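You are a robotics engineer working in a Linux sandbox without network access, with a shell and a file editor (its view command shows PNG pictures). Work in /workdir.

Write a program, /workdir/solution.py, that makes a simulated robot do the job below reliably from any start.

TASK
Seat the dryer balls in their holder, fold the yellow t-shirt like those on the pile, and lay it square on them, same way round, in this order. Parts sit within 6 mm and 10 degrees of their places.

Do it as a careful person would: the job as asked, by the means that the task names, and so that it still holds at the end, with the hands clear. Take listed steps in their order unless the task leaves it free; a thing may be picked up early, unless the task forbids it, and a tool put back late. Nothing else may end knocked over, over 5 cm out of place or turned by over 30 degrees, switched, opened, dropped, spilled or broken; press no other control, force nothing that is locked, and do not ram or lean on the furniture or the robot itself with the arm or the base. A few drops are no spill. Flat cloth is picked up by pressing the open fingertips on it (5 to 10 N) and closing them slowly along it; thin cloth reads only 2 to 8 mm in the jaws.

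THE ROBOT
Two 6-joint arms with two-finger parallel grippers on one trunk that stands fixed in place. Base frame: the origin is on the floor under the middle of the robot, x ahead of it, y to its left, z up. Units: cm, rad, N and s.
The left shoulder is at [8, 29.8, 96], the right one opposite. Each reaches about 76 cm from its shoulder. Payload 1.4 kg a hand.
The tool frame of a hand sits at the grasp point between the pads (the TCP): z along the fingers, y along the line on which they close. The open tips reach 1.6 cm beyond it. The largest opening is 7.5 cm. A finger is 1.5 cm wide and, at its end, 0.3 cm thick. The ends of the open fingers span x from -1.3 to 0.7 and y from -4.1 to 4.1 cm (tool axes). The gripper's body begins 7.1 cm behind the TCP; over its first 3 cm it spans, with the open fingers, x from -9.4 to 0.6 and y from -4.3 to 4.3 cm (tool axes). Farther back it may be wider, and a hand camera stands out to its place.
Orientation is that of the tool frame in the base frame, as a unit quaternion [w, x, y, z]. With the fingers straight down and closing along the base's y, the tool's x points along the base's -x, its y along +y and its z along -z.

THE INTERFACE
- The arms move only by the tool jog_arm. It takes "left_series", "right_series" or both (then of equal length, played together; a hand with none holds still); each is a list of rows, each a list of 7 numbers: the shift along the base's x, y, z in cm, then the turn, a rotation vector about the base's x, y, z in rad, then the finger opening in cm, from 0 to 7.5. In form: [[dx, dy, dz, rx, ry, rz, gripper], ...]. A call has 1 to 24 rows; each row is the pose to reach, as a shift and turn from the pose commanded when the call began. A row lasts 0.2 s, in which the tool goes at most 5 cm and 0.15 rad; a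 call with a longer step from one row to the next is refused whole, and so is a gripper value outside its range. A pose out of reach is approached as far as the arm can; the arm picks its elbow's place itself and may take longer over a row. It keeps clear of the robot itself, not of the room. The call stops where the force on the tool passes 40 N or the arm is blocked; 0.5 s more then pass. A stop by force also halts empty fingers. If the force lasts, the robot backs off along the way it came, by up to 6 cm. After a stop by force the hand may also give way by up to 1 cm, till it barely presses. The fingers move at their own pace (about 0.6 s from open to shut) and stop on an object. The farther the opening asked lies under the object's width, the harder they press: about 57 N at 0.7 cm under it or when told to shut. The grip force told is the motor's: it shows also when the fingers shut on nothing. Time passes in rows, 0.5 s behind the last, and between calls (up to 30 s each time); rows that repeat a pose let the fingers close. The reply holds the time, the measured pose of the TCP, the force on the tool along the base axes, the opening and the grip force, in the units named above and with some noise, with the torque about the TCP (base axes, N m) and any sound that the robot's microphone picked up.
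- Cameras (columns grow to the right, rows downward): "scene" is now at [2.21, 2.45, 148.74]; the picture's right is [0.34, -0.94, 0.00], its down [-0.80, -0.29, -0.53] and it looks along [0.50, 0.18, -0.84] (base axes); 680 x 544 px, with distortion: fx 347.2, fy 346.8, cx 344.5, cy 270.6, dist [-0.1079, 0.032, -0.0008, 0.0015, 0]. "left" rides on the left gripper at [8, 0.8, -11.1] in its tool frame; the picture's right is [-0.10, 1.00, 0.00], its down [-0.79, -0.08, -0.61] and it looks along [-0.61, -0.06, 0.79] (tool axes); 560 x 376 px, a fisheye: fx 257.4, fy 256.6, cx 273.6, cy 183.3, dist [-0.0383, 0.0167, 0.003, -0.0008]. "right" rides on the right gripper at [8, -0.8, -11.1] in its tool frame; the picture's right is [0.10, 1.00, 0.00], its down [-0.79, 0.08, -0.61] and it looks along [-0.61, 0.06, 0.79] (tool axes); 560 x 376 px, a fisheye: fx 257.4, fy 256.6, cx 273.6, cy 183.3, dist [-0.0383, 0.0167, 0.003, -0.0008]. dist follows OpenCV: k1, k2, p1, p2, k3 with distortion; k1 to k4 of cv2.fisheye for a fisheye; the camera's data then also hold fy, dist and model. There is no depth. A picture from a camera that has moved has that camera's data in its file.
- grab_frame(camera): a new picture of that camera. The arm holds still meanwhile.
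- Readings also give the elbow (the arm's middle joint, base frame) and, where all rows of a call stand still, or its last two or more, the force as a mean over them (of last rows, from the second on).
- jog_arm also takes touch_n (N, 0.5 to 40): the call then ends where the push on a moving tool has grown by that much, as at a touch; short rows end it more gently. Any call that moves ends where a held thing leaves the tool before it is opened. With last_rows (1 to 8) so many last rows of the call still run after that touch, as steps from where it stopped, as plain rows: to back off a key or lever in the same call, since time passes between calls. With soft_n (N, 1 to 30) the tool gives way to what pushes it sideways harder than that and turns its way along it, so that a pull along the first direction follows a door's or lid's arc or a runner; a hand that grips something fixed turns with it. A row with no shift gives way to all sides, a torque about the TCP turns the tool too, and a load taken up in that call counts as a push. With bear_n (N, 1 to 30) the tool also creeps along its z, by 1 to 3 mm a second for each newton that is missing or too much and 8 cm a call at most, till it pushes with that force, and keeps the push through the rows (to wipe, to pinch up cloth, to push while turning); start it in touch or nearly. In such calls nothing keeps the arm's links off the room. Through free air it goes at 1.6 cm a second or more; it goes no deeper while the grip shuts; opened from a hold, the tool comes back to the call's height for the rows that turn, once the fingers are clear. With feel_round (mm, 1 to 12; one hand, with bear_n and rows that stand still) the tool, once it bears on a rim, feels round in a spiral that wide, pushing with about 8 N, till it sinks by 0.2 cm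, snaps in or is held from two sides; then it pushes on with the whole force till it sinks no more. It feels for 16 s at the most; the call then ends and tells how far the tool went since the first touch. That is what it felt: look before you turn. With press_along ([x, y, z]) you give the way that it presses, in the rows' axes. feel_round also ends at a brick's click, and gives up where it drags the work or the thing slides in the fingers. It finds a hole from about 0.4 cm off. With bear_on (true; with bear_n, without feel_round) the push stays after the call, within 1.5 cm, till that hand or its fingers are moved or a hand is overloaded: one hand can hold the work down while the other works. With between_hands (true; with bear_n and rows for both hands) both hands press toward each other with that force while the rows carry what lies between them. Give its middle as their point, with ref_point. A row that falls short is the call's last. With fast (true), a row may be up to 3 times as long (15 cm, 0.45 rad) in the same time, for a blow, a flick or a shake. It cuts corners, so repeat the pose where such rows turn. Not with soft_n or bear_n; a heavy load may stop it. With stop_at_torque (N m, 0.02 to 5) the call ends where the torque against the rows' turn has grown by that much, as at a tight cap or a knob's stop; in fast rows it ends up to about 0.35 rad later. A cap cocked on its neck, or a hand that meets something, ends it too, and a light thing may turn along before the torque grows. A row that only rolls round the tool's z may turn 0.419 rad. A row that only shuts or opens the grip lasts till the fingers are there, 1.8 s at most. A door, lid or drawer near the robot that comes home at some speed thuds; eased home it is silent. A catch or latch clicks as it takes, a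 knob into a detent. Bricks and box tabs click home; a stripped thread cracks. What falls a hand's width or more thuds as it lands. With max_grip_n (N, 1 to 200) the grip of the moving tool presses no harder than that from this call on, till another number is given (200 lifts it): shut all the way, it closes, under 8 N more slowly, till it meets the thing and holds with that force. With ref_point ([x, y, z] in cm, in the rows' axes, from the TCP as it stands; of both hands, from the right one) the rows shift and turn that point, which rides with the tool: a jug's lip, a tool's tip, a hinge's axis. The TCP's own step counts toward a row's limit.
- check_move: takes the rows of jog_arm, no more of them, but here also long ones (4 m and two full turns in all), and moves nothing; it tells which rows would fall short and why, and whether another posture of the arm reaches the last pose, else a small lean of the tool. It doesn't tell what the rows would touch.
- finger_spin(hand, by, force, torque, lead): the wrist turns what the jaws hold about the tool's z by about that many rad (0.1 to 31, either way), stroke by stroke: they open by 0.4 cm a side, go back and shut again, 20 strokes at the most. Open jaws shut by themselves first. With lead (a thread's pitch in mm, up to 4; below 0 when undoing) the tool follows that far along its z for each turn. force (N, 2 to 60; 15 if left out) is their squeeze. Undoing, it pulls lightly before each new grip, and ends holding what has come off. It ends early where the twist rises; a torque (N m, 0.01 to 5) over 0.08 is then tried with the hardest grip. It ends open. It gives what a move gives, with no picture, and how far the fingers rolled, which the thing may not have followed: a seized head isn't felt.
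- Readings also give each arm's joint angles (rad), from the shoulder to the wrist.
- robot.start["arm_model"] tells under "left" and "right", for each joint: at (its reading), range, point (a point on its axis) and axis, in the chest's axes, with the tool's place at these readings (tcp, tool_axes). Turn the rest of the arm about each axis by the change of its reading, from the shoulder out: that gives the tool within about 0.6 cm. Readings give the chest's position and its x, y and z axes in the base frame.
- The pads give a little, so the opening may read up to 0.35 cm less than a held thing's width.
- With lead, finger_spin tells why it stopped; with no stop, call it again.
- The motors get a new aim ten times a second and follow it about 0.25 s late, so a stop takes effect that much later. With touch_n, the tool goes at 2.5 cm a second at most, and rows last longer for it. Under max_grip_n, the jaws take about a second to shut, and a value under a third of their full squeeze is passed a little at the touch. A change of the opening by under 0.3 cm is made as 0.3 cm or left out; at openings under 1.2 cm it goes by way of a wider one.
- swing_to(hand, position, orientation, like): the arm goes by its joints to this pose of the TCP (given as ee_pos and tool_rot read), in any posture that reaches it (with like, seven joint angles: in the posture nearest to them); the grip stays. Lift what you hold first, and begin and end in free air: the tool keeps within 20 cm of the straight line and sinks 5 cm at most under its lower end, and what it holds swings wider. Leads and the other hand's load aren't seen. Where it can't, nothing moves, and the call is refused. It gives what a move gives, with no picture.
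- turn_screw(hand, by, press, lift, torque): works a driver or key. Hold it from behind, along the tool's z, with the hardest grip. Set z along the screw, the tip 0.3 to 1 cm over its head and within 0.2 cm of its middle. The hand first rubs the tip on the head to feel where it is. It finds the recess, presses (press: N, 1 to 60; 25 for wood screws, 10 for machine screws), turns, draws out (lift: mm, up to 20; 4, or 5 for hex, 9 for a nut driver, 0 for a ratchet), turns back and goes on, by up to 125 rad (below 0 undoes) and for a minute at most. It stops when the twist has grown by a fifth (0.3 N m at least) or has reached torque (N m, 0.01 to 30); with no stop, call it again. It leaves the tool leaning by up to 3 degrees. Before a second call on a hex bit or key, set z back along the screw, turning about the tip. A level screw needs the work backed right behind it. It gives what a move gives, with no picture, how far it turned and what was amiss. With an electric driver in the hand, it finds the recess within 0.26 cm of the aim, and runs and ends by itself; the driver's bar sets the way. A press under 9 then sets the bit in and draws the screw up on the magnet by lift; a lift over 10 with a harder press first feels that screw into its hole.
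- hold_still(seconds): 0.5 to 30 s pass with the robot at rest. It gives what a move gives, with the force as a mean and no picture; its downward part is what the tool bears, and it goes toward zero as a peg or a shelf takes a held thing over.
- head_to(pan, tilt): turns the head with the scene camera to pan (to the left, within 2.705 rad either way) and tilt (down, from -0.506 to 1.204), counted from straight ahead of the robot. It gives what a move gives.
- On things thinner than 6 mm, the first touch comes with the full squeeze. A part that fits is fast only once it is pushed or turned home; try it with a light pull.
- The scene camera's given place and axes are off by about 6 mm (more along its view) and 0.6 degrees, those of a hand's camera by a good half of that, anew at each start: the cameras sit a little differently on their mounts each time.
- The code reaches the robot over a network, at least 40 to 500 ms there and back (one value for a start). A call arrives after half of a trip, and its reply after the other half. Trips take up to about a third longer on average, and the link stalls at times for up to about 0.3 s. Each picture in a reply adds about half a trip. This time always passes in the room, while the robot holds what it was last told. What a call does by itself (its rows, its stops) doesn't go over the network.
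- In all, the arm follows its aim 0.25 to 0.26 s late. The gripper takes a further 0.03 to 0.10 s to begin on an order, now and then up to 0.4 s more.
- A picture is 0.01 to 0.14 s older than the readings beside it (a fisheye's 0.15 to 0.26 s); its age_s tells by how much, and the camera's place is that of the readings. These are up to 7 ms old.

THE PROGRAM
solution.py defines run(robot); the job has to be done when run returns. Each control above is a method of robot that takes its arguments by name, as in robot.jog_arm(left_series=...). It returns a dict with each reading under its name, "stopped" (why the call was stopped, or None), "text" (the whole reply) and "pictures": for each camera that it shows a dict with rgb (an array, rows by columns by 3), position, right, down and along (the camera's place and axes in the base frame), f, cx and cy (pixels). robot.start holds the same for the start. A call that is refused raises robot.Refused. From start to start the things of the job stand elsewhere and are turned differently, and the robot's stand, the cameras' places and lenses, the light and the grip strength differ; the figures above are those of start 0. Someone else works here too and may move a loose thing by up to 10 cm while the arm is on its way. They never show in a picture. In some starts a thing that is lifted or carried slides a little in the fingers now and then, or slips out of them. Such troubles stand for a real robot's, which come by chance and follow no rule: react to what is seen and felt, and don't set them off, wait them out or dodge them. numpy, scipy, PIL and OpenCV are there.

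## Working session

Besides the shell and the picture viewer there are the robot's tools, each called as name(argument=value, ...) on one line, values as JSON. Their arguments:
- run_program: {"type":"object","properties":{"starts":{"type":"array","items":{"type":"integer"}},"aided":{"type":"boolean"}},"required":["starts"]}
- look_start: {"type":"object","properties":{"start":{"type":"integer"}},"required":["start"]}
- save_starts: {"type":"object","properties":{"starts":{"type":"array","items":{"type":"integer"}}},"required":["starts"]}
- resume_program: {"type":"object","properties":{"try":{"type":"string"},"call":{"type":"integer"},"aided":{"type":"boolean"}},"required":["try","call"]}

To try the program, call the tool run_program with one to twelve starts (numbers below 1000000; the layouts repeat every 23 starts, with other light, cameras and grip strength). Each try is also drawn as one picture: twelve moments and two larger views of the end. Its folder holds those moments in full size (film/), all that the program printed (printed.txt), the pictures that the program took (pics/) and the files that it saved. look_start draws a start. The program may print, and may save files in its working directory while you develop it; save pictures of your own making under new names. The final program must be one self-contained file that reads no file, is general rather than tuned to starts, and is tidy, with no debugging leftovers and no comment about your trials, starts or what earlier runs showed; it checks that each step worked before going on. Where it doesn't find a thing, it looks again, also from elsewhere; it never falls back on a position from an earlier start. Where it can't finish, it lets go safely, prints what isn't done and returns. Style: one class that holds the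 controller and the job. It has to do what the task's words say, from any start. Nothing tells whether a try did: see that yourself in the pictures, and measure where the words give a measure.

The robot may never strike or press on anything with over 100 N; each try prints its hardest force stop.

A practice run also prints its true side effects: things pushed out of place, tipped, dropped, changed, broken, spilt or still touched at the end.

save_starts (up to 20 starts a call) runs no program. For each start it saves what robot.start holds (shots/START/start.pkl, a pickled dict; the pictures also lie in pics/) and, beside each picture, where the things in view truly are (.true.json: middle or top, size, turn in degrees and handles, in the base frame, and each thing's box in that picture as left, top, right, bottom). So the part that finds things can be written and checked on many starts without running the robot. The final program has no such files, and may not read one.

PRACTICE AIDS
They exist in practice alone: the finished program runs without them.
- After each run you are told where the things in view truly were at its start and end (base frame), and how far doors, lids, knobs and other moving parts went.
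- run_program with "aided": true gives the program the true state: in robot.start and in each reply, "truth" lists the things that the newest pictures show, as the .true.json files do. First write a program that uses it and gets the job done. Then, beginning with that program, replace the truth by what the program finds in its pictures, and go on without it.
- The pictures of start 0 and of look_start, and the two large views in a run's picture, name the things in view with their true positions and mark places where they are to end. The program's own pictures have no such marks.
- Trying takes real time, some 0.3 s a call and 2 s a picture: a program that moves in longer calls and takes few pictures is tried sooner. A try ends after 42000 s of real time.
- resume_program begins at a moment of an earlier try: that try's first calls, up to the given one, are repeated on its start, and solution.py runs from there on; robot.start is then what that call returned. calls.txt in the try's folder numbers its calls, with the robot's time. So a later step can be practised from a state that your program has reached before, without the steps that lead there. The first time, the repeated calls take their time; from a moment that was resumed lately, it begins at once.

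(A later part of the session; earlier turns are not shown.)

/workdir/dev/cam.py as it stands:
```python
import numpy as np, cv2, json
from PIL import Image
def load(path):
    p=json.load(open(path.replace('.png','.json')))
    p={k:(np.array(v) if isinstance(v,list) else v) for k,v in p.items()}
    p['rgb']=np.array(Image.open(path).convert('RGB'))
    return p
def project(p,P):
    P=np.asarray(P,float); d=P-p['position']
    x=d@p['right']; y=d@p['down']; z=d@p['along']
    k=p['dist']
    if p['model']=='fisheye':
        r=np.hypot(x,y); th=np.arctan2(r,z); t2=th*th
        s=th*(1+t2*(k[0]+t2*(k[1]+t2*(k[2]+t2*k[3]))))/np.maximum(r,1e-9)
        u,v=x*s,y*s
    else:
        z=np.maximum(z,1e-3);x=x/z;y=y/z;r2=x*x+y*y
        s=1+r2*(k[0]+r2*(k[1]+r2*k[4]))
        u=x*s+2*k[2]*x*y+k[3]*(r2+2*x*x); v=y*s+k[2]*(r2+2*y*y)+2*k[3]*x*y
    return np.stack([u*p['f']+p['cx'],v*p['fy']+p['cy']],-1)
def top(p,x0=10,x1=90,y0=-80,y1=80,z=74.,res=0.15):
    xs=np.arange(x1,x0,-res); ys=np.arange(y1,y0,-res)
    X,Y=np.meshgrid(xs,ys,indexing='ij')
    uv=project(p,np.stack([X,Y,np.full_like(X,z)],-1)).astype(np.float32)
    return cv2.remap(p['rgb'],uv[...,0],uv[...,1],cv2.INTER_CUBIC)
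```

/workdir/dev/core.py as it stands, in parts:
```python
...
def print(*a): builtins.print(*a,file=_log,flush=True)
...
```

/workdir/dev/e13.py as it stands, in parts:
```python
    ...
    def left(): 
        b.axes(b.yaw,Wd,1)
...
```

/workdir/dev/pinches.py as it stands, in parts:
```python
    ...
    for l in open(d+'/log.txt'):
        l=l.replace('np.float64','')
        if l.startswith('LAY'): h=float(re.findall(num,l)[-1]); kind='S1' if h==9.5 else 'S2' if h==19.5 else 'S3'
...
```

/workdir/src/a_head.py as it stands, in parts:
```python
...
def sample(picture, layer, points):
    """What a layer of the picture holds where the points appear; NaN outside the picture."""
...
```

run_program(starts=[484,488,491,494,495,496,498,499,501,502,503,505], aided=true)

```text
start 484: the program ran to its end; ended at 519 s after 219 calls; force stops 0; side effects: none; picture: runs/048_start484/film.png
truly, at the start (base frame, cm): ball holder middle [52.7, 18.2, 75.0], turned -144.0 degrees; dryer ball middle [51.1, -11.4, 76.3], turned -2.0 degrees; dryer ball middle [35.4, -5.5, 76.3], turned -89.0 degrees; dryer ball middle [41.3, -13.4, 76.3], turned -111.0 degrees; yellow t-shirt middle [52.0, -30.7, 76.4], its own corners (two of the hem, then the upper outer ends) [[49.7, -29.1, 74.2], [44.4, -26.0, 74.3], [46.2, -24.6, 74.4], [58.6, -33.5, 74.1]], the middle of its top edge [49.2, -19.0, 74.2], 26% lying open
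truly, at the end (base frame, cm): ball holder middle [52.7, 18.2, 75.0], turned -144.0 degrees; dryer ball middle [49.0, 23.9, 77.0], turned 47.0 degrees; dryer ball middle [56.2, 12.6, 77.0], turned -60.0 degrees; dryer ball middle [53.1, 18.3, 77.0], turned -59.0 degrees; yellow t-shirt middle [48.3, -67.1, 79.5], its own corners (two of the hem, then the upper outer ends) [[50.6, -58.5, 79.1], [55.4, -63.6, 79.8], [48.3, -70.2, 78.9], [51.7, -61.9, 80.3]], the middle of its top edge [56.3, -63.0, 79.7], 28% lying open
Done.

start 488: the program ran to its end; ended at 347 s after 179 calls; force stops 0; side effects: none; picture: runs/048_start488/film.png
truly, at the start (base frame, cm): ball holder middle [57.2, 24.7, 75.0], turned 96.0 degrees; dryer ball middle [46.7, 12.0, 76.3], turned -124.0 degrees; dryer ball middle [53.5, 2.8, 76.3], turned -140.0 degrees; dryer ball middle [36.4, -16.6, 76.3], turned 177.0 degrees; yellow t-shirt middle [56.3, -19.5, 76.4], its own corners (two of the hem, then the upper outer ends) [[54.3, -17.6, 74.2], [49.4, -13.8, 74.3], [51.4, -12.6, 74.4], [62.5, -23.2, 74.1]], the middle of its top edge [55.2, -7.6, 74.2], 26% lying open
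truly, at the end (base frame, cm): ball holder middle [57.2, 24.7, 75.0], turned 96.0 degrees; dryer ball middle [63.2, 25.5, 77.0], turned -70.0 degrees; dryer ball middle [56.9, 24.6, 77.0], turned -109.0 degrees; dryer ball middle [51.2, 23.9, 76.9], turned -129.0 degrees; yellow t-shirt middle [60.7, -39.4, 79.4], its own corners (two of the hem, then the upper outer ends) [[68.4, -39.2, 79.0], [66.7, -43.7, 79.0], [62.6, -43.3, 79.2], [62.1, -36.1, 79.8]], the middle of its top edge [69.9, -42.1, 78.2], 28% lying open
Done.

start 491: the program ran to its end; ended at 374 s after 206 calls; force stops 0; side effects: none; picture: runs/048_start491/film.png
truly, at the start (base frame, cm): ball holder middle [37.1, 14.8, 75.0], turned 179.0 degrees; dryer ball middle [55.8, 8.0, 76.3], turned -152.0 degrees; dryer ball middle [33.5, -13.9, 76.3], turned -160.0 degrees; dryer ball middle [34.8, -27.2, 76.3], turned 71.0 degrees; yellow t-shirt middle [51.3, -34.2, 76.4], its own corners (two of the hem, then the upper outer ends) [[49.9, -31.8, 74.2], [46.3, -26.8, 74.3], [48.5, -26.2, 74.4], [56.2, -39.4, 74.1]], the middle of its top edge [53.5, -22.4, 74.2], 26% lying open
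truly, at the end (base frame, cm): ball holder middle [37.1, 14.8, 75.0], turned 179.0 degrees; dryer ball middle [36.7, 15.1, 77.0], turned 178.0 degrees; dryer ball middle [36.5, 8.6, 76.9], turned -154.0 degrees; dryer ball middle [37.1, 21.0, 76.9], turned 106.0 degrees; yellow t-shirt middle [41.0, -68.3, 79.2], its own corners (two of the hem, then the upper outer ends) [[49.0, -64.0, 78.9], [48.0, -73.0, 79.2], [40.2, -68.8, 78.6], [44.0, -65.5, 78.5]], the middle of its top edge [50.6, -70.5, 78.3], 30% lying open; folded red t-shirt middle [41.7, -67.1, 77.0], turned -95.0 degrees
Done.

start 494: the program ran to its end; ended at 107 s after 61 calls; force stops 0; side effects: none; picture: runs/048_start494/film.png
truly, at the start (base frame, cm): ball holder middle [46.2, 25.7, 75.0], turned 48.0 degrees; dryer ball middle [30.3, 7.5, 76.3], turned 116.0 degrees; dryer ball middle [29.5, -3.2, 76.3], turned -178.0 degrees; dryer ball middle [25.2, -26.8, 76.3], turned 162.0 degrees; yellow t-shirt middle [41.0, -22.5, 76.4], its own corners (two of the hem, then the upper outer ends) [[39.3, -20.3, 74.2], [35.1, -15.7, 74.3], [37.2, -14.9, 74.4], [46.5, -27.1, 74.1]], the middle of its top edge [41.8, -10.5, 74.2], 26% lying open; folded red t-shirt middle [38.0, -48.9, 77.0], turned -97.0 degrees; folded teal t-shirt middle [38.4, -49.6, 75.0], turned -100.0 degrees
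truly, at the end (base frame, cm): ball holder middle [46.2, 25.7, 75.0], turned 48.0 degrees; dryer ball middle [30.3, 7.5, 76.3], turned 116.0 degrees; dryer ball middle [29.5, -3.2, 76.3], turned -178.0 degrees; dryer ball middle [25.2, -26.8, 76.3], turned 162.0 degrees; yellow t-shirt middle [41.0, -22.5, 76.4], its own corners (two of the hem, then the upper outer ends) [[39.3, -20.3, 74.2], [35.1, -15.7, 74.3], [37.2, -14.9, 74.4], [46.5, -27.1, 74.1]], the middle of its top edge [41.8, -10.5, 74.2], 26% lying open; folded red t-shirt middle [38.0, -48.9, 77.0], turned -97.0 degrees; folded teal t-shirt middle [38.4, -49.6, 75.0], turned -100.0 degrees
Not done: seat the dryer balls, fold the t-shirt, lay it on the pile, peek, press, peek; the balls do not stay in their holder.

start 495: the program ran to its end; ended at 356 s after 189 calls; force stops 0; side effects: none; picture: runs/048_start495/film.png
truly, at the start (base frame, cm): ball holder middle [46.5, 8.5, 75.0], turned 100.0 degrees; dryer ball middle [33.1, -1.9, 76.3], turned 41.0 degrees; dryer ball middle [40.5, 19.6, 76.3], turned -43.0 degrees; dryer ball middle [35.0, -15.9, 76.3], turned 32.0 degrees; yellow t-shirt middle [48.1, -9.4, 76.4], its own corners (two of the hem, then the upper outer ends) [[46.3, -7.2, 74.2], [42.2, -2.7, 74.3], [44.2, -1.8, 74.4], [53.7, -13.9, 74.1]], the middle of its top edge [48.8, 2.6, 74.2], 26% lying open; folded red t-shirt middle [45.4, -40.3, 77.0], turned -66.0 degrees; folded teal t-shirt middle [46.1, -40.3, 75.0], turned -69.0 degrees
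truly, at the end (base frame, cm): ball holder middle [46.5, 8.5, 75.0], turned 100.0 degrees; dryer ball middle [52.4, 10.0, 77.0], turned 63.0 degrees; dryer ball middle [46.9, 8.6, 77.0], turned -78.0 degrees; dryer ball middle [39.9, 7.4, 76.9], turned 95.0 degrees; yellow t-shirt middle [43.5, -40.3, 79.2], its own corners (two of the hem, then the upper outer ends) [[49.0, -33.8, 79.0], [50.6, -38.4, 79.0], [48.7, -44.7, 79.2], [45.2, -39.5, 78.9]], the middle of its top edge [52.3, -36.4, 78.4], 28% lying open; folded red t-shirt middle [45.4, -40.3, 77.0], turned -66.0 degrees; folded teal t-shirt middle [46.1, -40.3, 75.0], turned -69.0 degrees
Done.

start 496: the program ran to its end; ended at 341 s after 184 calls; force stops 0; side effects: none; picture: runs/048_start496/film.png
truly, at the start (base frame, cm): ball holder middle [44.6, 28.8, 75.0], turned 76.0 degrees; dryer ball middle [51.5, 11.7, 76.3], turned -100.0 degrees; dryer ball middle [38.1, 8.1, 76.3], turned 146.0 degrees; dryer ball middle [45.3, -23.7, 76.3], turned 152.0 degrees; yellow t-shirt middle [54.1, -10.9, 76.4], its own corners (two of the hem, then the upper outer ends) [[52.5, -8.6, 74.2], [48.6, -3.9, 74.3], [50.7, -3.1, 74.4], [59.3, -15.8, 74.1]], the middle of its top edge [55.6, 1.0, 74.2], 26% lying open; folded red t-shirt middle [53.5, -39.7, 77.0], turned -92.0 degrees; folded teal t-shirt middle [54.0, -40.4, 75.0], turned -95.0 degrees
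truly, at the end (base frame, cm): ball holder middle [44.6, 28.8, 75.0], turned 76.0 degrees; dryer ball middle [44.5, 28.6, 76.9], turned -80.0 degrees; dryer ball middle [50.8, 26.8, 76.9], turned 177.0 degrees; dryer ball middle [38.7, 30.1, 77.0], turned -127.0 degrees; yellow t-shirt middle [53.3, -40.4, 79.3], its own corners (two of the hem, then the upper outer ends) [[61.0, -38.8, 79.0], [59.3, -44.1, 78.9], [56.5, -39.3, 78.6], [56.6, -35.2, 79.0]], the middle of its top edge [62.8, -40.3, 78.6], 28% lying open
Done.

start 498: the program ran to its end; ended at 367 s after 189 calls; force stops 0; side effects: none; picture: runs/048_start498/film.png
truly, at the start (base frame, cm): ball holder middle [58.8, 23.4, 75.0], turned -92.0 degrees; dryer ball middle [37.5, -12.7, 76.3], turned -100.0 degrees; dryer ball middle [39.5, 27.3, 76.3], turned 62.0 degrees; dryer ball middle [42.8, -35.6, 76.3], turned 58.0 degrees; yellow t-shirt middle [56.5, -11.6, 76.4], its own corners (two of the hem, then the upper outer ends) [[54.1, -10.1, 74.2], [48.7, -7.1, 74.3], [50.4, -5.6, 74.4], [63.2, -14.2, 74.1]], the middle of its top edge [53.4, 0.0, 74.2], 26% lying open
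truly, at the end (base frame, cm): ball holder middle [58.8, 23.4, 75.0], turned -92.0 degrees; dryer ball middle [59.0, 23.0, 77.1], turned -65.0 degrees; dryer ball middle [65.3, 23.0, 77.0], turned 60.0 degrees; dryer ball middle [52.0, 23.6, 77.0], turned 134.0 degrees; yellow t-shirt middle [58.2, -52.7, 79.3], its own corners (two of the hem, then the upper outer ends) [[65.3, -45.8, 80.1], [66.8, -56.4, 79.8], [64.8, -54.2, 78.3], [57.8, -50.9, 79.0]], the middle of its top edge [65.6, -46.5, 80.2], 30% lying open
Done.

start 499: the program ran to its end; ended at 335 s after 185 calls; force stops 0; side effects: none; picture: runs/048_start499/film.png
truly, at the start (base frame, cm): ball holder middle [49.9, 32.3, 75.0], turned 148.0 degrees; dryer ball middle [36.7, 14.5, 76.3], turned 28.0 degrees; dryer ball middle [55.5, 12.7, 76.3], turned 153.0 degrees; dryer ball middle [40.9, -21.6, 76.3], turned 107.0 degrees; yellow t-shirt middle [42.9, -7.6, 76.4], its own corners (two of the hem, then the upper outer ends) [[41.5, -5.2, 74.2], [37.8, -0.2, 74.3], [40.0, 0.4, 74.4], [47.9, -12.8, 74.1]], the middle of its top edge [45.1, 4.2, 74.2], 26% lying open
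truly, at the end (base frame, cm): ball holder middle [49.9, 32.3, 75.0], turned 148.0 degrees; dryer ball middle [53.0, 37.4, 77.1], turned 79.0 degrees; dryer ball middle [49.5, 32.4, 77.0], turned -165.0 degrees; dryer ball middle [46.6, 27.3, 76.9], turned 180.0 degrees; yellow t-shirt middle [46.3, -48.2, 79.3], its own corners (two of the hem, then the upper outer ends) [[53.9, -47.9, 79.0], [51.2, -54.0, 78.9], [46.9, -49.6, 78.6], [50.4, -47.1, 80.0]], the middle of its top edge [54.6, -52.3, 78.6], 29% lying open; folded red t-shirt middle [47.6, -49.7, 77.0], turned -115.0 degrees; folded teal t-shirt middle [47.5, -50.7, 75.0], turned -118.0 degrees
Done.

start 501: the program ran to its end; ended at 287 s after 153 calls; force stops 0; side effects: none; picture: runs/048_start501/film.png
truly, at the start (base frame, cm): ball holder middle [50.2, 24.3, 75.0], turned -41.0 degrees; dryer ball middle [32.4, 28.7, 76.3], turned -172.0 degrees; dryer ball middle [29.2, 15.5, 76.3], turned 5.0 degrees; dryer ball middle [34.8, -17.5, 76.3], turned 44.0 degrees; yellow t-shirt middle [47.8, -5.2, 76.4], its own corners (two of the hem, then the upper outer ends) [[46.2, -3.0, 74.2], [42.1, 1.7, 74.3], [44.3, 2.5, 74.4], [53.2, -10.0, 74.1]], the middle of its top edge [49.0, 6.7, 74.2], 27% lying open
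truly, at the end (base frame, cm): ball holder middle [50.2, 24.3, 75.0], turned -41.0 degrees; dryer ball middle [54.7, 29.3, 77.0], turned -154.0 degrees; dryer ball middle [50.4, 24.2, 76.9], turned 51.0 degrees; dryer ball middle [45.6, 19.2, 77.0], turned 118.0 degrees; yellow t-shirt middle [48.5, -37.0, 79.4], its own corners (two of the hem, then the upper outer ends) [[56.1, -33.8, 79.0], [55.8, -41.3, 80.3], [49.6, -40.0, 78.6], [50.2, -31.5, 79.0]], the middle of its top edge [57.3, -34.9, 79.0], 28% lying open
Not done: lay it on the pile, peek, press, peek; the t-shirt does not lie square on the pile.

start 502: the program ran to its end; ended at 340 s after 191 calls; force stops 0; side effects: none; picture: runs/048_start502/film.png
truly, at the start (base frame, cm): ball holder middle [53.1, 37.9, 75.0], turned -44.0 degrees; dryer ball middle [56.9, 14.8, 76.3], turned -16.0 degrees; dryer ball middle [46.4, 11.8, 76.3], turned 180.0 degrees; dryer ball middle [41.2, -18.0, 76.3], turned 148.0 degrees; yellow t-shirt middle [53.9, -6.5, 76.4], its own corners (two of the hem, then the upper outer ends) [[52.3, -4.2, 74.2], [48.3, 0.5, 74.3], [50.5, 1.2, 74.4], [59.2, -11.4, 74.1]], the middle of its top edge [55.3, 5.4, 74.2], 26% lying open
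truly, at the end (base frame, cm): ball holder middle [53.1, 37.9, 75.0], turned -44.0 degrees; dryer ball middle [53.2, 37.5, 76.9], turned 10.0 degrees; dryer ball middle [57.0, 42.6, 77.0], turned -139.0 degrees; dryer ball middle [48.9, 33.0, 77.0], turned -138.0 degrees; yellow t-shirt middle [55.1, -38.3, 79.2], its own corners (two of the hem, then the upper outer ends) [[62.2, -32.6, 79.3], [63.7, -39.0, 78.9], [56.6, -38.8, 78.7], [53.8, -31.6, 79.0]], the middle of its top edge [64.0, -35.0, 78.9], 27% lying open; folded red t-shirt middle [55.3, -37.8, 77.0], turned -75.0 degrees
Done.

start 503: the program ran to its end; ended at 365 s after 179 calls; force stops 0; side effects: none; picture: runs/048_start503/film.png
truly, at the start (base frame, cm): ball holder middle [45.6, 30.6, 75.0], turned 63.0 degrees; dryer ball middle [45.1, 18.1, 76.3], turned -165.0 degrees; dryer ball middle [31.0, 13.7, 76.3], turned 11.0 degrees; dryer ball middle [29.2, -25.7, 76.3], turned 148.0 degrees; yellow t-shirt middle [45.7, -12.6, 76.4], its own corners (two of the hem, then the upper outer ends) [[44.3, -10.2, 74.2], [40.6, -5.2, 74.3], [42.8, -4.6, 74.4], [50.7, -17.8, 74.1]], the middle of its top edge [47.9, -0.8, 74.2], 26% lying open
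truly, at the end (base frame, cm): ball holder middle [45.6, 30.6, 75.0], turned 63.0 degrees; dryer ball middle [45.8, 30.4, 76.9], turned -147.0 degrees; dryer ball middle [51.5, 27.8, 76.9], turned 41.0 degrees; dryer ball middle [40.2, 33.3, 76.9], turned -112.0 degrees; yellow t-shirt middle [47.5, -55.5, 79.3], its own corners (two of the hem, then the upper outer ends) [[50.9, -49.2, 78.8], [53.1, -55.0, 78.8], [52.8, -54.4, 79.2], [44.8, -48.3, 79.1]], the middle of its top edge [55.7, -50.5, 78.2], 30% lying open; folded red t-shirt middle [47.8, -55.1, 77.0], turned -63.0 degrees
Done.

start 505: the program ran to its end; ended at 347 s after 189 calls; force stops 0; side effects: none; picture: runs/048_start505/film.png
truly, at the start (base frame, cm): ball holder middle [49.1, 23.6, 75.0], turned -161.0 degrees; dryer ball middle [41.5, 7.0, 76.3], turned 171.0 degrees; dryer ball middle [49.8, 2.8, 76.3], turned 119.0 degrees; dryer ball middle [38.7, -11.4, 76.3], turned -77.0 degrees; yellow t-shirt middle [56.1, -12.3, 76.4], its own corners (two of the hem, then the upper outer ends) [[54.3, -10.2, 74.2], [50.0, -5.8, 74.3], [52.1, -4.9, 74.4], [61.8, -16.7, 74.1]], the middle of its top edge [56.5, -0.3, 74.2], 26% lying open
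truly, at the end (base frame, cm): ball holder middle [49.1, 23.6, 75.0], turned -161.0 degrees; dryer ball middle [50.9, 17.8, 77.0], turned 171.0 degrees; dryer ball middle [47.4, 30.0, 77.0], turned 113.0 degrees; dryer ball middle [49.3, 23.8, 76.9], turned -62.0 degrees; yellow t-shirt middle [48.3, -51.4, 79.2], its own corners (two of the hem, then the upper outer ends) [[52.4, -45.7, 79.0], [55.1, -52.0, 79.0], [52.9, -58.1, 78.7], [49.2, -46.9, 79.3]], the middle of its top edge [57.7, -46.7, 78.2], 30% lying open
Done.
```

```bash
cd /workdir; head -30 runs/048_start494/log.txt | sed 's/np.float64//g; s/array//g; s/  */ /g' | cut -c1-220; python3 dev/land.py 048 | cut -c1-250; S=380 C=6 D=32 P='[-2]' Z=79.5 python3 dev/ends.py 048
```

```text
SURVEY 6.3 21 edge 19.8 holder [47.5 26. ] 137.77 1.01 pile [ 39.1 -49.8] -7.5 0.74
BALL [31.2 7.5 76.4] of 3 cups [0, 1, 2] [0.97, 0.97, 0.94] 0.63
 no ball 0.08
SURVEY 13.3 46 edge 19.8 holder [47.5 26. ] 137.77 1.0 pile [ 39. -49.9] -7.5 0.74
BALL [31.2 7.5 76.4] of 3 cups [0, 1, 2] [0.97, 0.97, 0.95] 0.66
 no ball 0.06
SURVEY 20.4 72 edge 19.8 holder [47.5 26. ] 138.35 1.02 pile [ 39.1 -49.8] -7.5 0.74
BALL [31.2 7.5 76.4] of 3 cups [0, 1, 2] [0.97, 0.97, 0.95] 0.65
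 no ball 0.06
SURVEY 27.4 95 edge 19.8 holder [47.5 26. ] 138.29 1.01 pile [ 39. -49.8] -8.25 0.74
BALL [31.2 7.5 76.4] of 3 cups [0, 1, 2] [0.97, 0.97, 0.95] 0.65
 no ball 0.05
SURVEY 34.5 120 edge 19.8 holder [47.5 26. ] 138.27 1.02 pile [ 39.1 -49.8] -7.5 0.74
BALL [31.2 7.5 76.4] of 3 cups [0, 1, 2] [0.97, 0.97, 0.96] 0.64
 no ball 0.06
SURVEY 41.5 144 edge 19.8 holder [47.5 26. ] 138.28 1.01 pile [ 39. -49.9] -7.5 0.74
BALL [31.2 7.5 76.4] of 3 cups [0, 1, 2] [0.97, 0.97, 0.95] 0.61
 no ball 0.05
SURVEY 48.6 166 edge 19.8 holder [47.5 26. ] 138.23 1.01 pile [ 39.1 -49.8] -7.5 0.74
BALL [31.2 7.5 76.4] of 3 cups [0, 1, 2] [0.97, 0.97, 0.95] 0.66
 no ball 0.06
SURVEY 56.0 192 edge 19.8 holder [47.5 26. ] 138.29 1.01 pile [ 39.1 -49.8] -8.25 0.74
BALL [31.2 7.5 76.3] of 3 cups [0, 1, 2] [0.97, 0.97, 0.95] 0.65
 no ball 0.05
SURVEY 63.0 215 edge 19.8 holder [47.5 26. ] 137.71 1.01 pile [ 39. -49.8] -8.25 0.74
BALL [31.2 7.5 76.4] of 3 cups [0, 1, 2] [0.97, 0.97, 0.95] 0.61
 no ball 0.08
SURVEY 70.1 239 edge 19.8 holder [47.5 26. ] 138.3 1.01 pile [ 39.1 -49.8] -7.5 0.74
BALL [31.2 7.5 76.4] of 3 cups [0, 1, 2] [0.97, 0.97, 0.95] 0.63
 no ball 0.05
484 L1 ('50.3', '-68.6', '36.75') turn 37.0 bend 4 0.4 True 58
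    est   0.6,0.9 x0.2 7d 19.2x21.9 | -0.7,0.8 x1.1 1d 19.5x21.5 | -1.,0.6 x1.1 4d 19.7x21.8 | -1.,0.6 x1.1 4d 19.7x21.8 | -1.,0.6 x1.1 4d 19.8x21.6
488 L5 ('62.4', '-40.4', '-18.75') turn -25.89 bend 16 0.24 True 62
    est   0.5,1.3 x0.6 -1d 20.0x17.4 | -0.7,0.5 x0.8 1d 20.7x17.9 | -0.9,0.1 x0.7 -1d 20.8x17.8 | -0.9,0.1 x0.7 -1d 20.8x17.8 | -0.9,0.1 x0.7 -1d 20.8x17.8
491 L8 ('40.8', '-68.5', '-5.25') turn -9.51 bend 4 0.4 True 65
    est   0.3,-1.4 x-1.2 -9d 21.0x19.8 | 0.7,-2. x-1.9 -4d 19.8x19.9 | 0.9,-2.1 x-2.1 -2d 19.5x20.0 | 0.9,-2.4 x-2.3 1d 19.9x20.1 | -0.3,-1.5 x-0.8 -1d 20.2x20.0 | -0.3,-1.5 x-0.8 -1d 20.2x20.0 | -0.2,-1.4 x-0.8 -1d 20.1x19.9
    true  [[-8.9  7.4] [-8.9 -9. ] [ 8.2 -9.9] [ 8.5  8.3]] neck [ 9.2 -2.6] c [-0.6 -1.3] top 3.4 0.3 dyaw 0.2
495 L12 ('44.7', '-39.4', '24.75') turn 24.69 bend 4 0.4 True 28
    est   0.5,1.6 x0.8 7d 18.8x18.6 | -1.1,1.2 x1.6 1d 18.9x18.6 | -1.2,1.1 x1.6 1d 18.9x18.8 | -1.2,1.1 x1.6 1d 18.9x18.8 | -1.2,1.1 x1.6 1d 19.0x18.8
    true  [[  6.7  10.1] [-10.5   8.4] [ -9.9  -7.5] [  7.5  -7. ]] neck [7.9 0.8] c [-1.7  0.8] top 3.3 0.28 dyaw -0.8
496 L13 ('53.7', '-40.4', '-1.5') turn -9.2 bend 4 0.4 True 53
    est   1.3,-0.1 x-1.0 -3d 20.7x19.0 | 0.8,-0.9 x-1.2 1d 20.5x19.4 | 0.6,-1.2 x-1.3 0d 20.5x19.5 | 0.6,-1.2 x-1.3 0d 20.5x19.5 | 0.5,-1.2 x-1.2 1d 20.9x19.6
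498 L15 ('60.2', '-54.1', '16.5') turn 20.64 bend 4 0.4 True 54
    est   2.5,4.3 x1.3 11d 18.4x21.6 | -1.2,1.3 x1.8 4d 19.1x21.4 | -1.9,1.1 x2.1 0d 19.5x21.2 | -1.9,1.1 x2.1 1d 19.7x21.3 | -1.9,1.1 x2.1 1d 19.7x21.3 | -1.9,1.1 x2.1 1d 19.8x21.3
499 L16 ('47.7', '-51.1', '-25.5') turn -33.34 bend 4 0.4 True 65
    est   0.,2.3 x1.6 -2d 20.3x19.3 | -1.,1.2 x1.6 -0d 20.2x19.5 | -1.3,0.9 x1.6 1d 20.6x19.4 | -1.3,0.9 x1.6 1d 20.6x19.4 | -1.3,0.9 x1.6 1d 20.9x19.5
    true  [[ -9.7   9.3] [-10.2  -7.4] [  6.1  -8.1] [  5.8  11. ]] neck [7.4 0.6] c [-1.8  0.8] top 3.3 0.29 dyaw 0.5
501 L18 ('50.4', '-38.7', '0.0') turn 0.83 bend 4 0.4 True 44
    est   0.9,3.3 x1.7 4d 19.3x19.1 | -1.6,1.9 x2.5 2d 19.4x19.0 | -1.8,1.8 x2.5 3d 19.8x19.2 | -1.8,1.8 x2.5 3d 19.8x19.2
502 L19 ('55.2', '-37.1', '16.5') turn 11.75 bend 4 0.4 True 47
    est   1.3,1.1 x-0.1 -4d 19.1x17.6 | 0.4,-0.3 x-0.5 1d 18.9x17.7 | 0.3,-0.5 x-0.6 1d 19.3x18.1 | 0.3,-0.5 x-0.6 1d 19.3x18.1 | 0.3,-0.5 x-0.6 1d 19.1x18.1
    true  [[ 8.8  7.4] [-9.1  7.2] [-8.6 -8.6] [ 8.5 -8.8]] neck [9.1 0.5] c [-0.3 -0.4] top 3.2 0.27 dyaw -1.5
503 L20 ('47.9', '-54.6', '27.0') turn 21.2 bend 4 0.4 True 55
    est   0.8,0.9 x0.1 -1d 20.3x20.7 | 0.,-0.1 x-0.1 -0d 20.0x20.7 | 0.,-0. x-0.0 -0d 19.9x20.5 | 0.,-0. x-0.0 -0d 19.9x20.5 | 0.1,0. x-0.1 -0d 20.2x20.2
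    true  [[  9.5   8.1] [ -8.5   8.4] [ -9.3  -7.7] [  8.6 -10.3]] neck [9.1 0.5] c [-0.4 -0.2] top 3.3 0.3 dyaw 0.0
505 L22 ('49.8', '-51.3', '23.25') turn 22.63 bend 4 0.4 True 48
    est   1.3,2.6 x0.9 6d 20.0x18.8 | -0.9,1.3 x1.6 3d 20.5x18.6 | -0.9,1.3 x1.6 2d 20.5x18.6 | -0.9,1.3 x1.6 2d 20.5x18.6 | -0.9,1.3 x1.6 3d 20.6x18.6
```

View /tmp/a.png

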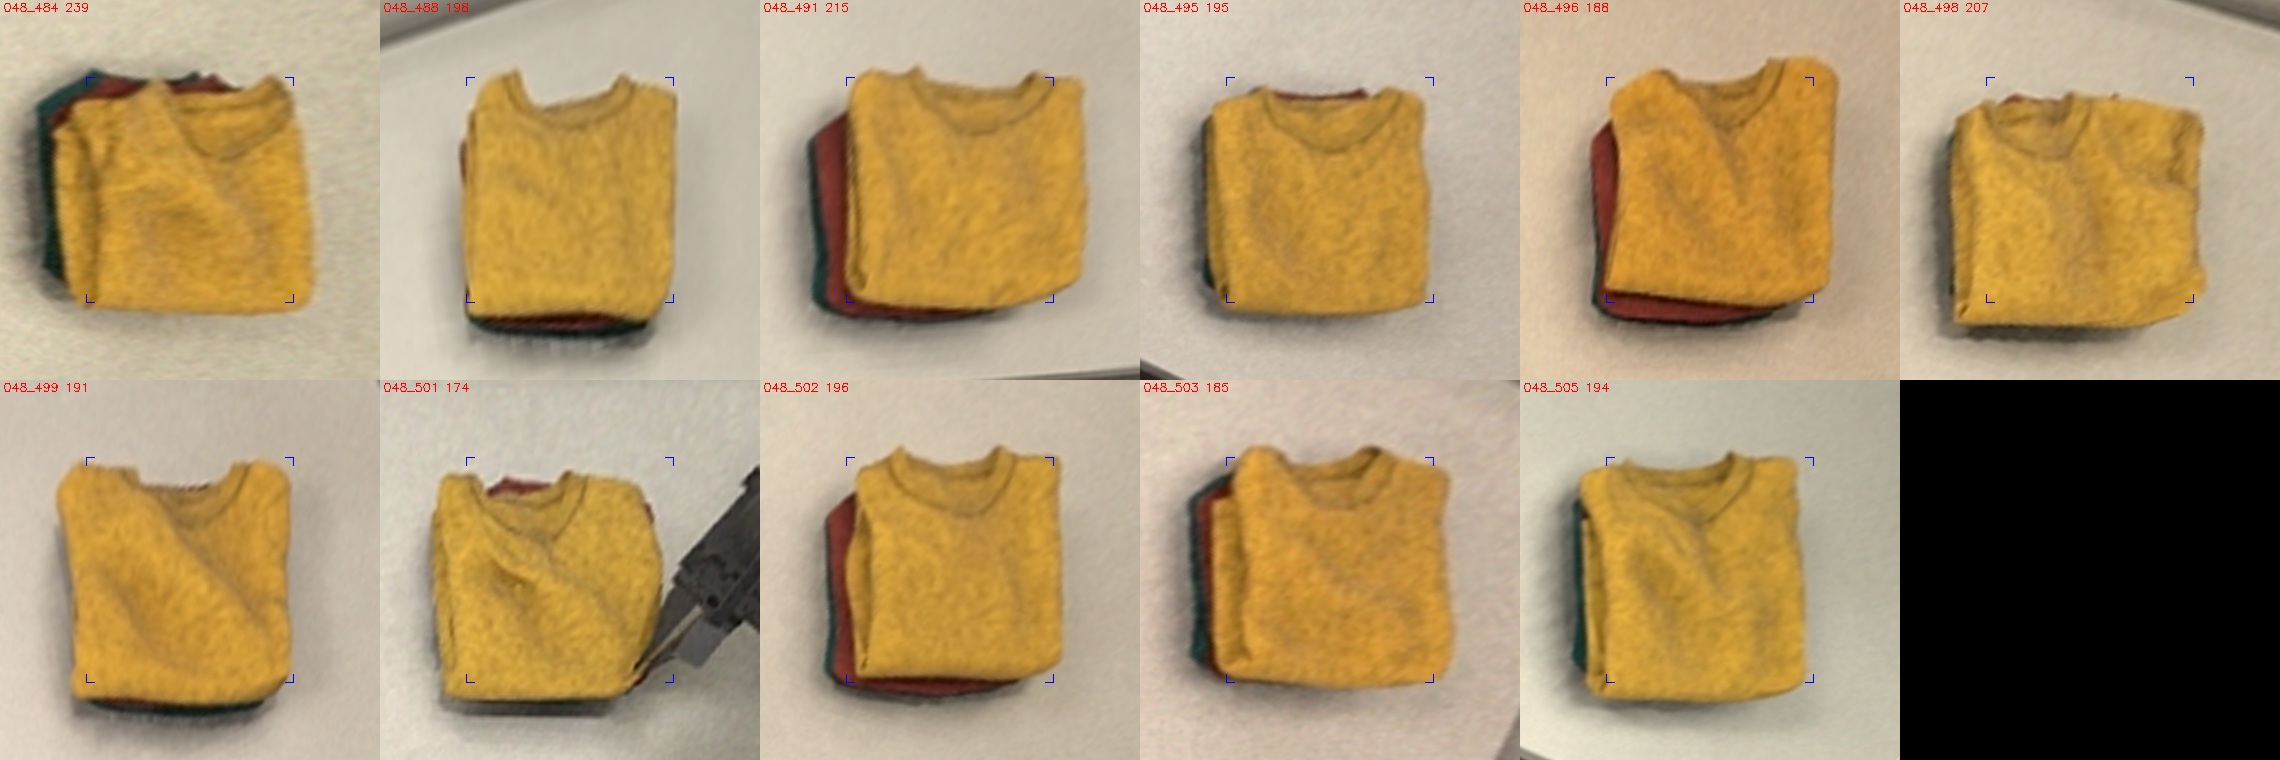

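```bash
cd /workdir; ls runs/048_start494/pics | head -12; python3 - <<'E'
import sys,glob; sys.path.insert(0,'/workdir/dev'); sys.path.insert(0,'/workdir')
from cam import load
import solution as S, numpy as np
from PIL import Image
f=sorted(glob.glob('/workdir/runs/048_start494/pics/*left.png'))[1]
p=load(f); rgb=p['rgb']; print(f,rgb.shape)
for y,x in ((60,150),(60,400),(120,280),(150,280),(200,100),(200,450),(30,280)): print(y,x,rgb[y-3:y+3,x-3:x+3].mean((0,1)))
Image.fromarray(rgb).resize((1120,752)).save('/tmp/a.png')
E
```

```text
000_left.json
000_left.png
000_right.json
000_right.png
000_scene.json
000_scene.png
003_scene.json
003_scene.png
005_scene.json
005_scene.png
007_left.json
007_left.png
/workdir/runs/048_start494/pics/007_left.png (376, 560, 3)
60 150 [209.5 157.3 122.2]
60 400 [185.3 139.6 108.6]
120 280 [125.7  90.7  68.4]
150 280 [118.2  85.4  64.3]
200 100 [188.5 139.5 106.6]
200 450 [201.8 152.3 117.6]
30 280 [234.1 176.3 136.7]
```

View /tmp/a.png

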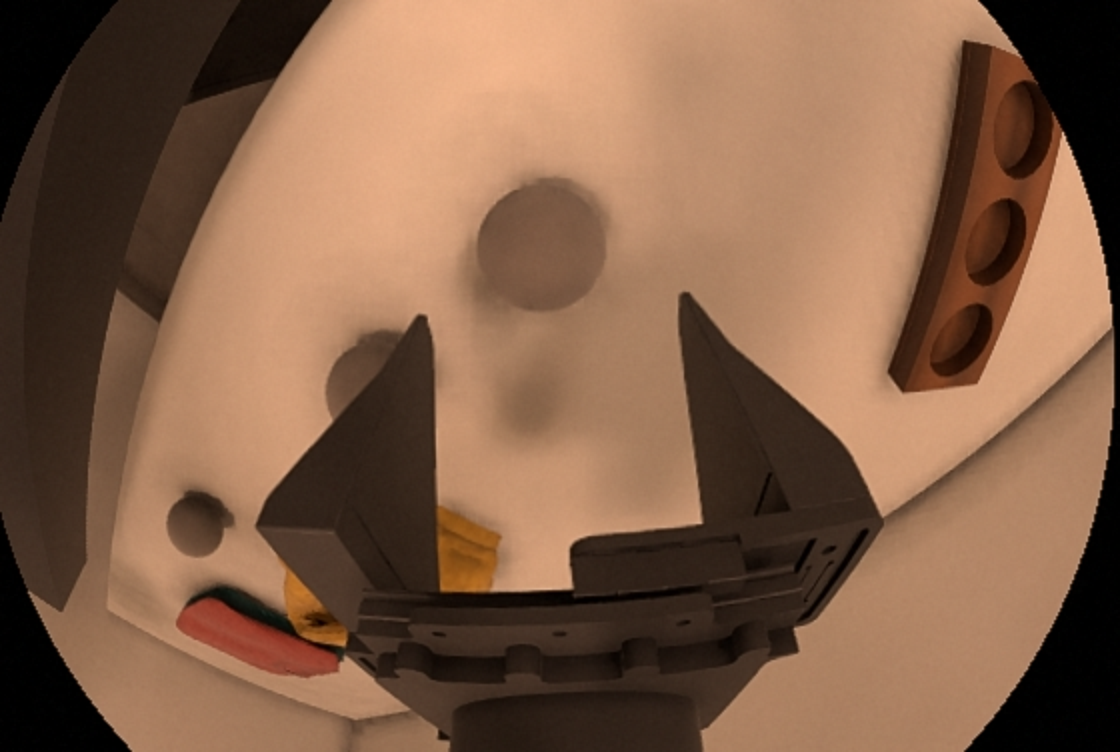

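```bash
cd /workdir; cat > /tmp/wb.py <<'E'
import glob,cv2,numpy as np,os,random
from PIL import Image
np.set_printoptions(precision=2,suppress=True,linewidth=200)
def col(rgb):
    log=np.log(cv2.GaussianBlur(rgb.astype(np.float32),(0,0),0.6)+6)
    return np.dstack([log[...,0]-log[...,1],log[...,1]-log[...,2],log[...,1]])[::3,::3]
def old(c):
    g=(abs(c[...,0]-.05)<.2)&(abs(c[...,1]-.1)<.25)
    g&=c[...,2]>=np.percentile(c[...,2][g],60); return np.median(c[g],0)
def new(c):
    g=(abs(c[...,0]-.1)<.35)&(abs(c[...,1]-.1)<.4)
    g&=c[...,2]>=np.percentile(c[...,2][g],60); return np.median(c[g],0)
random.seed(1); R=[]
for d in sorted(glob.glob('/workdir/runs/0[34][0-9]_*'))+sorted(glob.glob('/workdir/shots/*')):
    for cam in('scene','left','right'):
        fs=sorted(glob.glob(d+f'/pics/*_{cam}.png'))
        for f in random.sample(fs,min(len(fs),4)):
            c=col(np.array(Image.open(f).convert('RGB'))); R.append((f,cam,old(c),new(c)))
for cam in('scene','left','right'):
    N=np.array([r[3] for r in R if r[1]==cam]); print(cam,len(N),np.percentile(N[:,:2],(0,1,10,50,90,99,100),axis=0).T)
bad=[r for r in R if abs(r[2]-r[3])[:2].max()>0.03 or abs(r[2]-r[3])[2]>0.15]
print(len(bad))
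for r in bad[:40]: print(r[0][9:],r[2],r[3])
E
python3 /tmp/wb.py
```

```text
scene 550 [[-0.03 -0.01  0.02  0.06  0.09  0.14  0.15]
 [ 0.01  0.02  0.06  0.11  0.14  0.18  0.2 ]]
left 537 [[-0.06 -0.05  0.02  0.05  0.09  0.12  0.28]
 [-0.01  0.02  0.07  0.1   0.13  0.18  0.25]]
right 527 [[-0.02 -0.01  0.02  0.06  0.1   0.14  0.17]
 [ 0.01  0.01  0.07  0.11  0.15  0.18  0.2 ]]
5
runs/044_start376/pics/000_left.png [0.01 0.08 5.55] [0.05 0.08 5.48]
runs/048_start494/pics/042_left.png [-0.    0.05  1.93] [0.28 0.25 5.09]
runs/048_start494/pics/022_left.png [-0.    0.04  1.93] [0.28 0.25 5.06]
runs/048_start494/pics/037_left.png [-0.    0.05  1.92] [0.28 0.25 5.09]
runs/048_start494/pics/012_left.png [-0.    0.03  1.93] [0.28 0.25 5.04]
```

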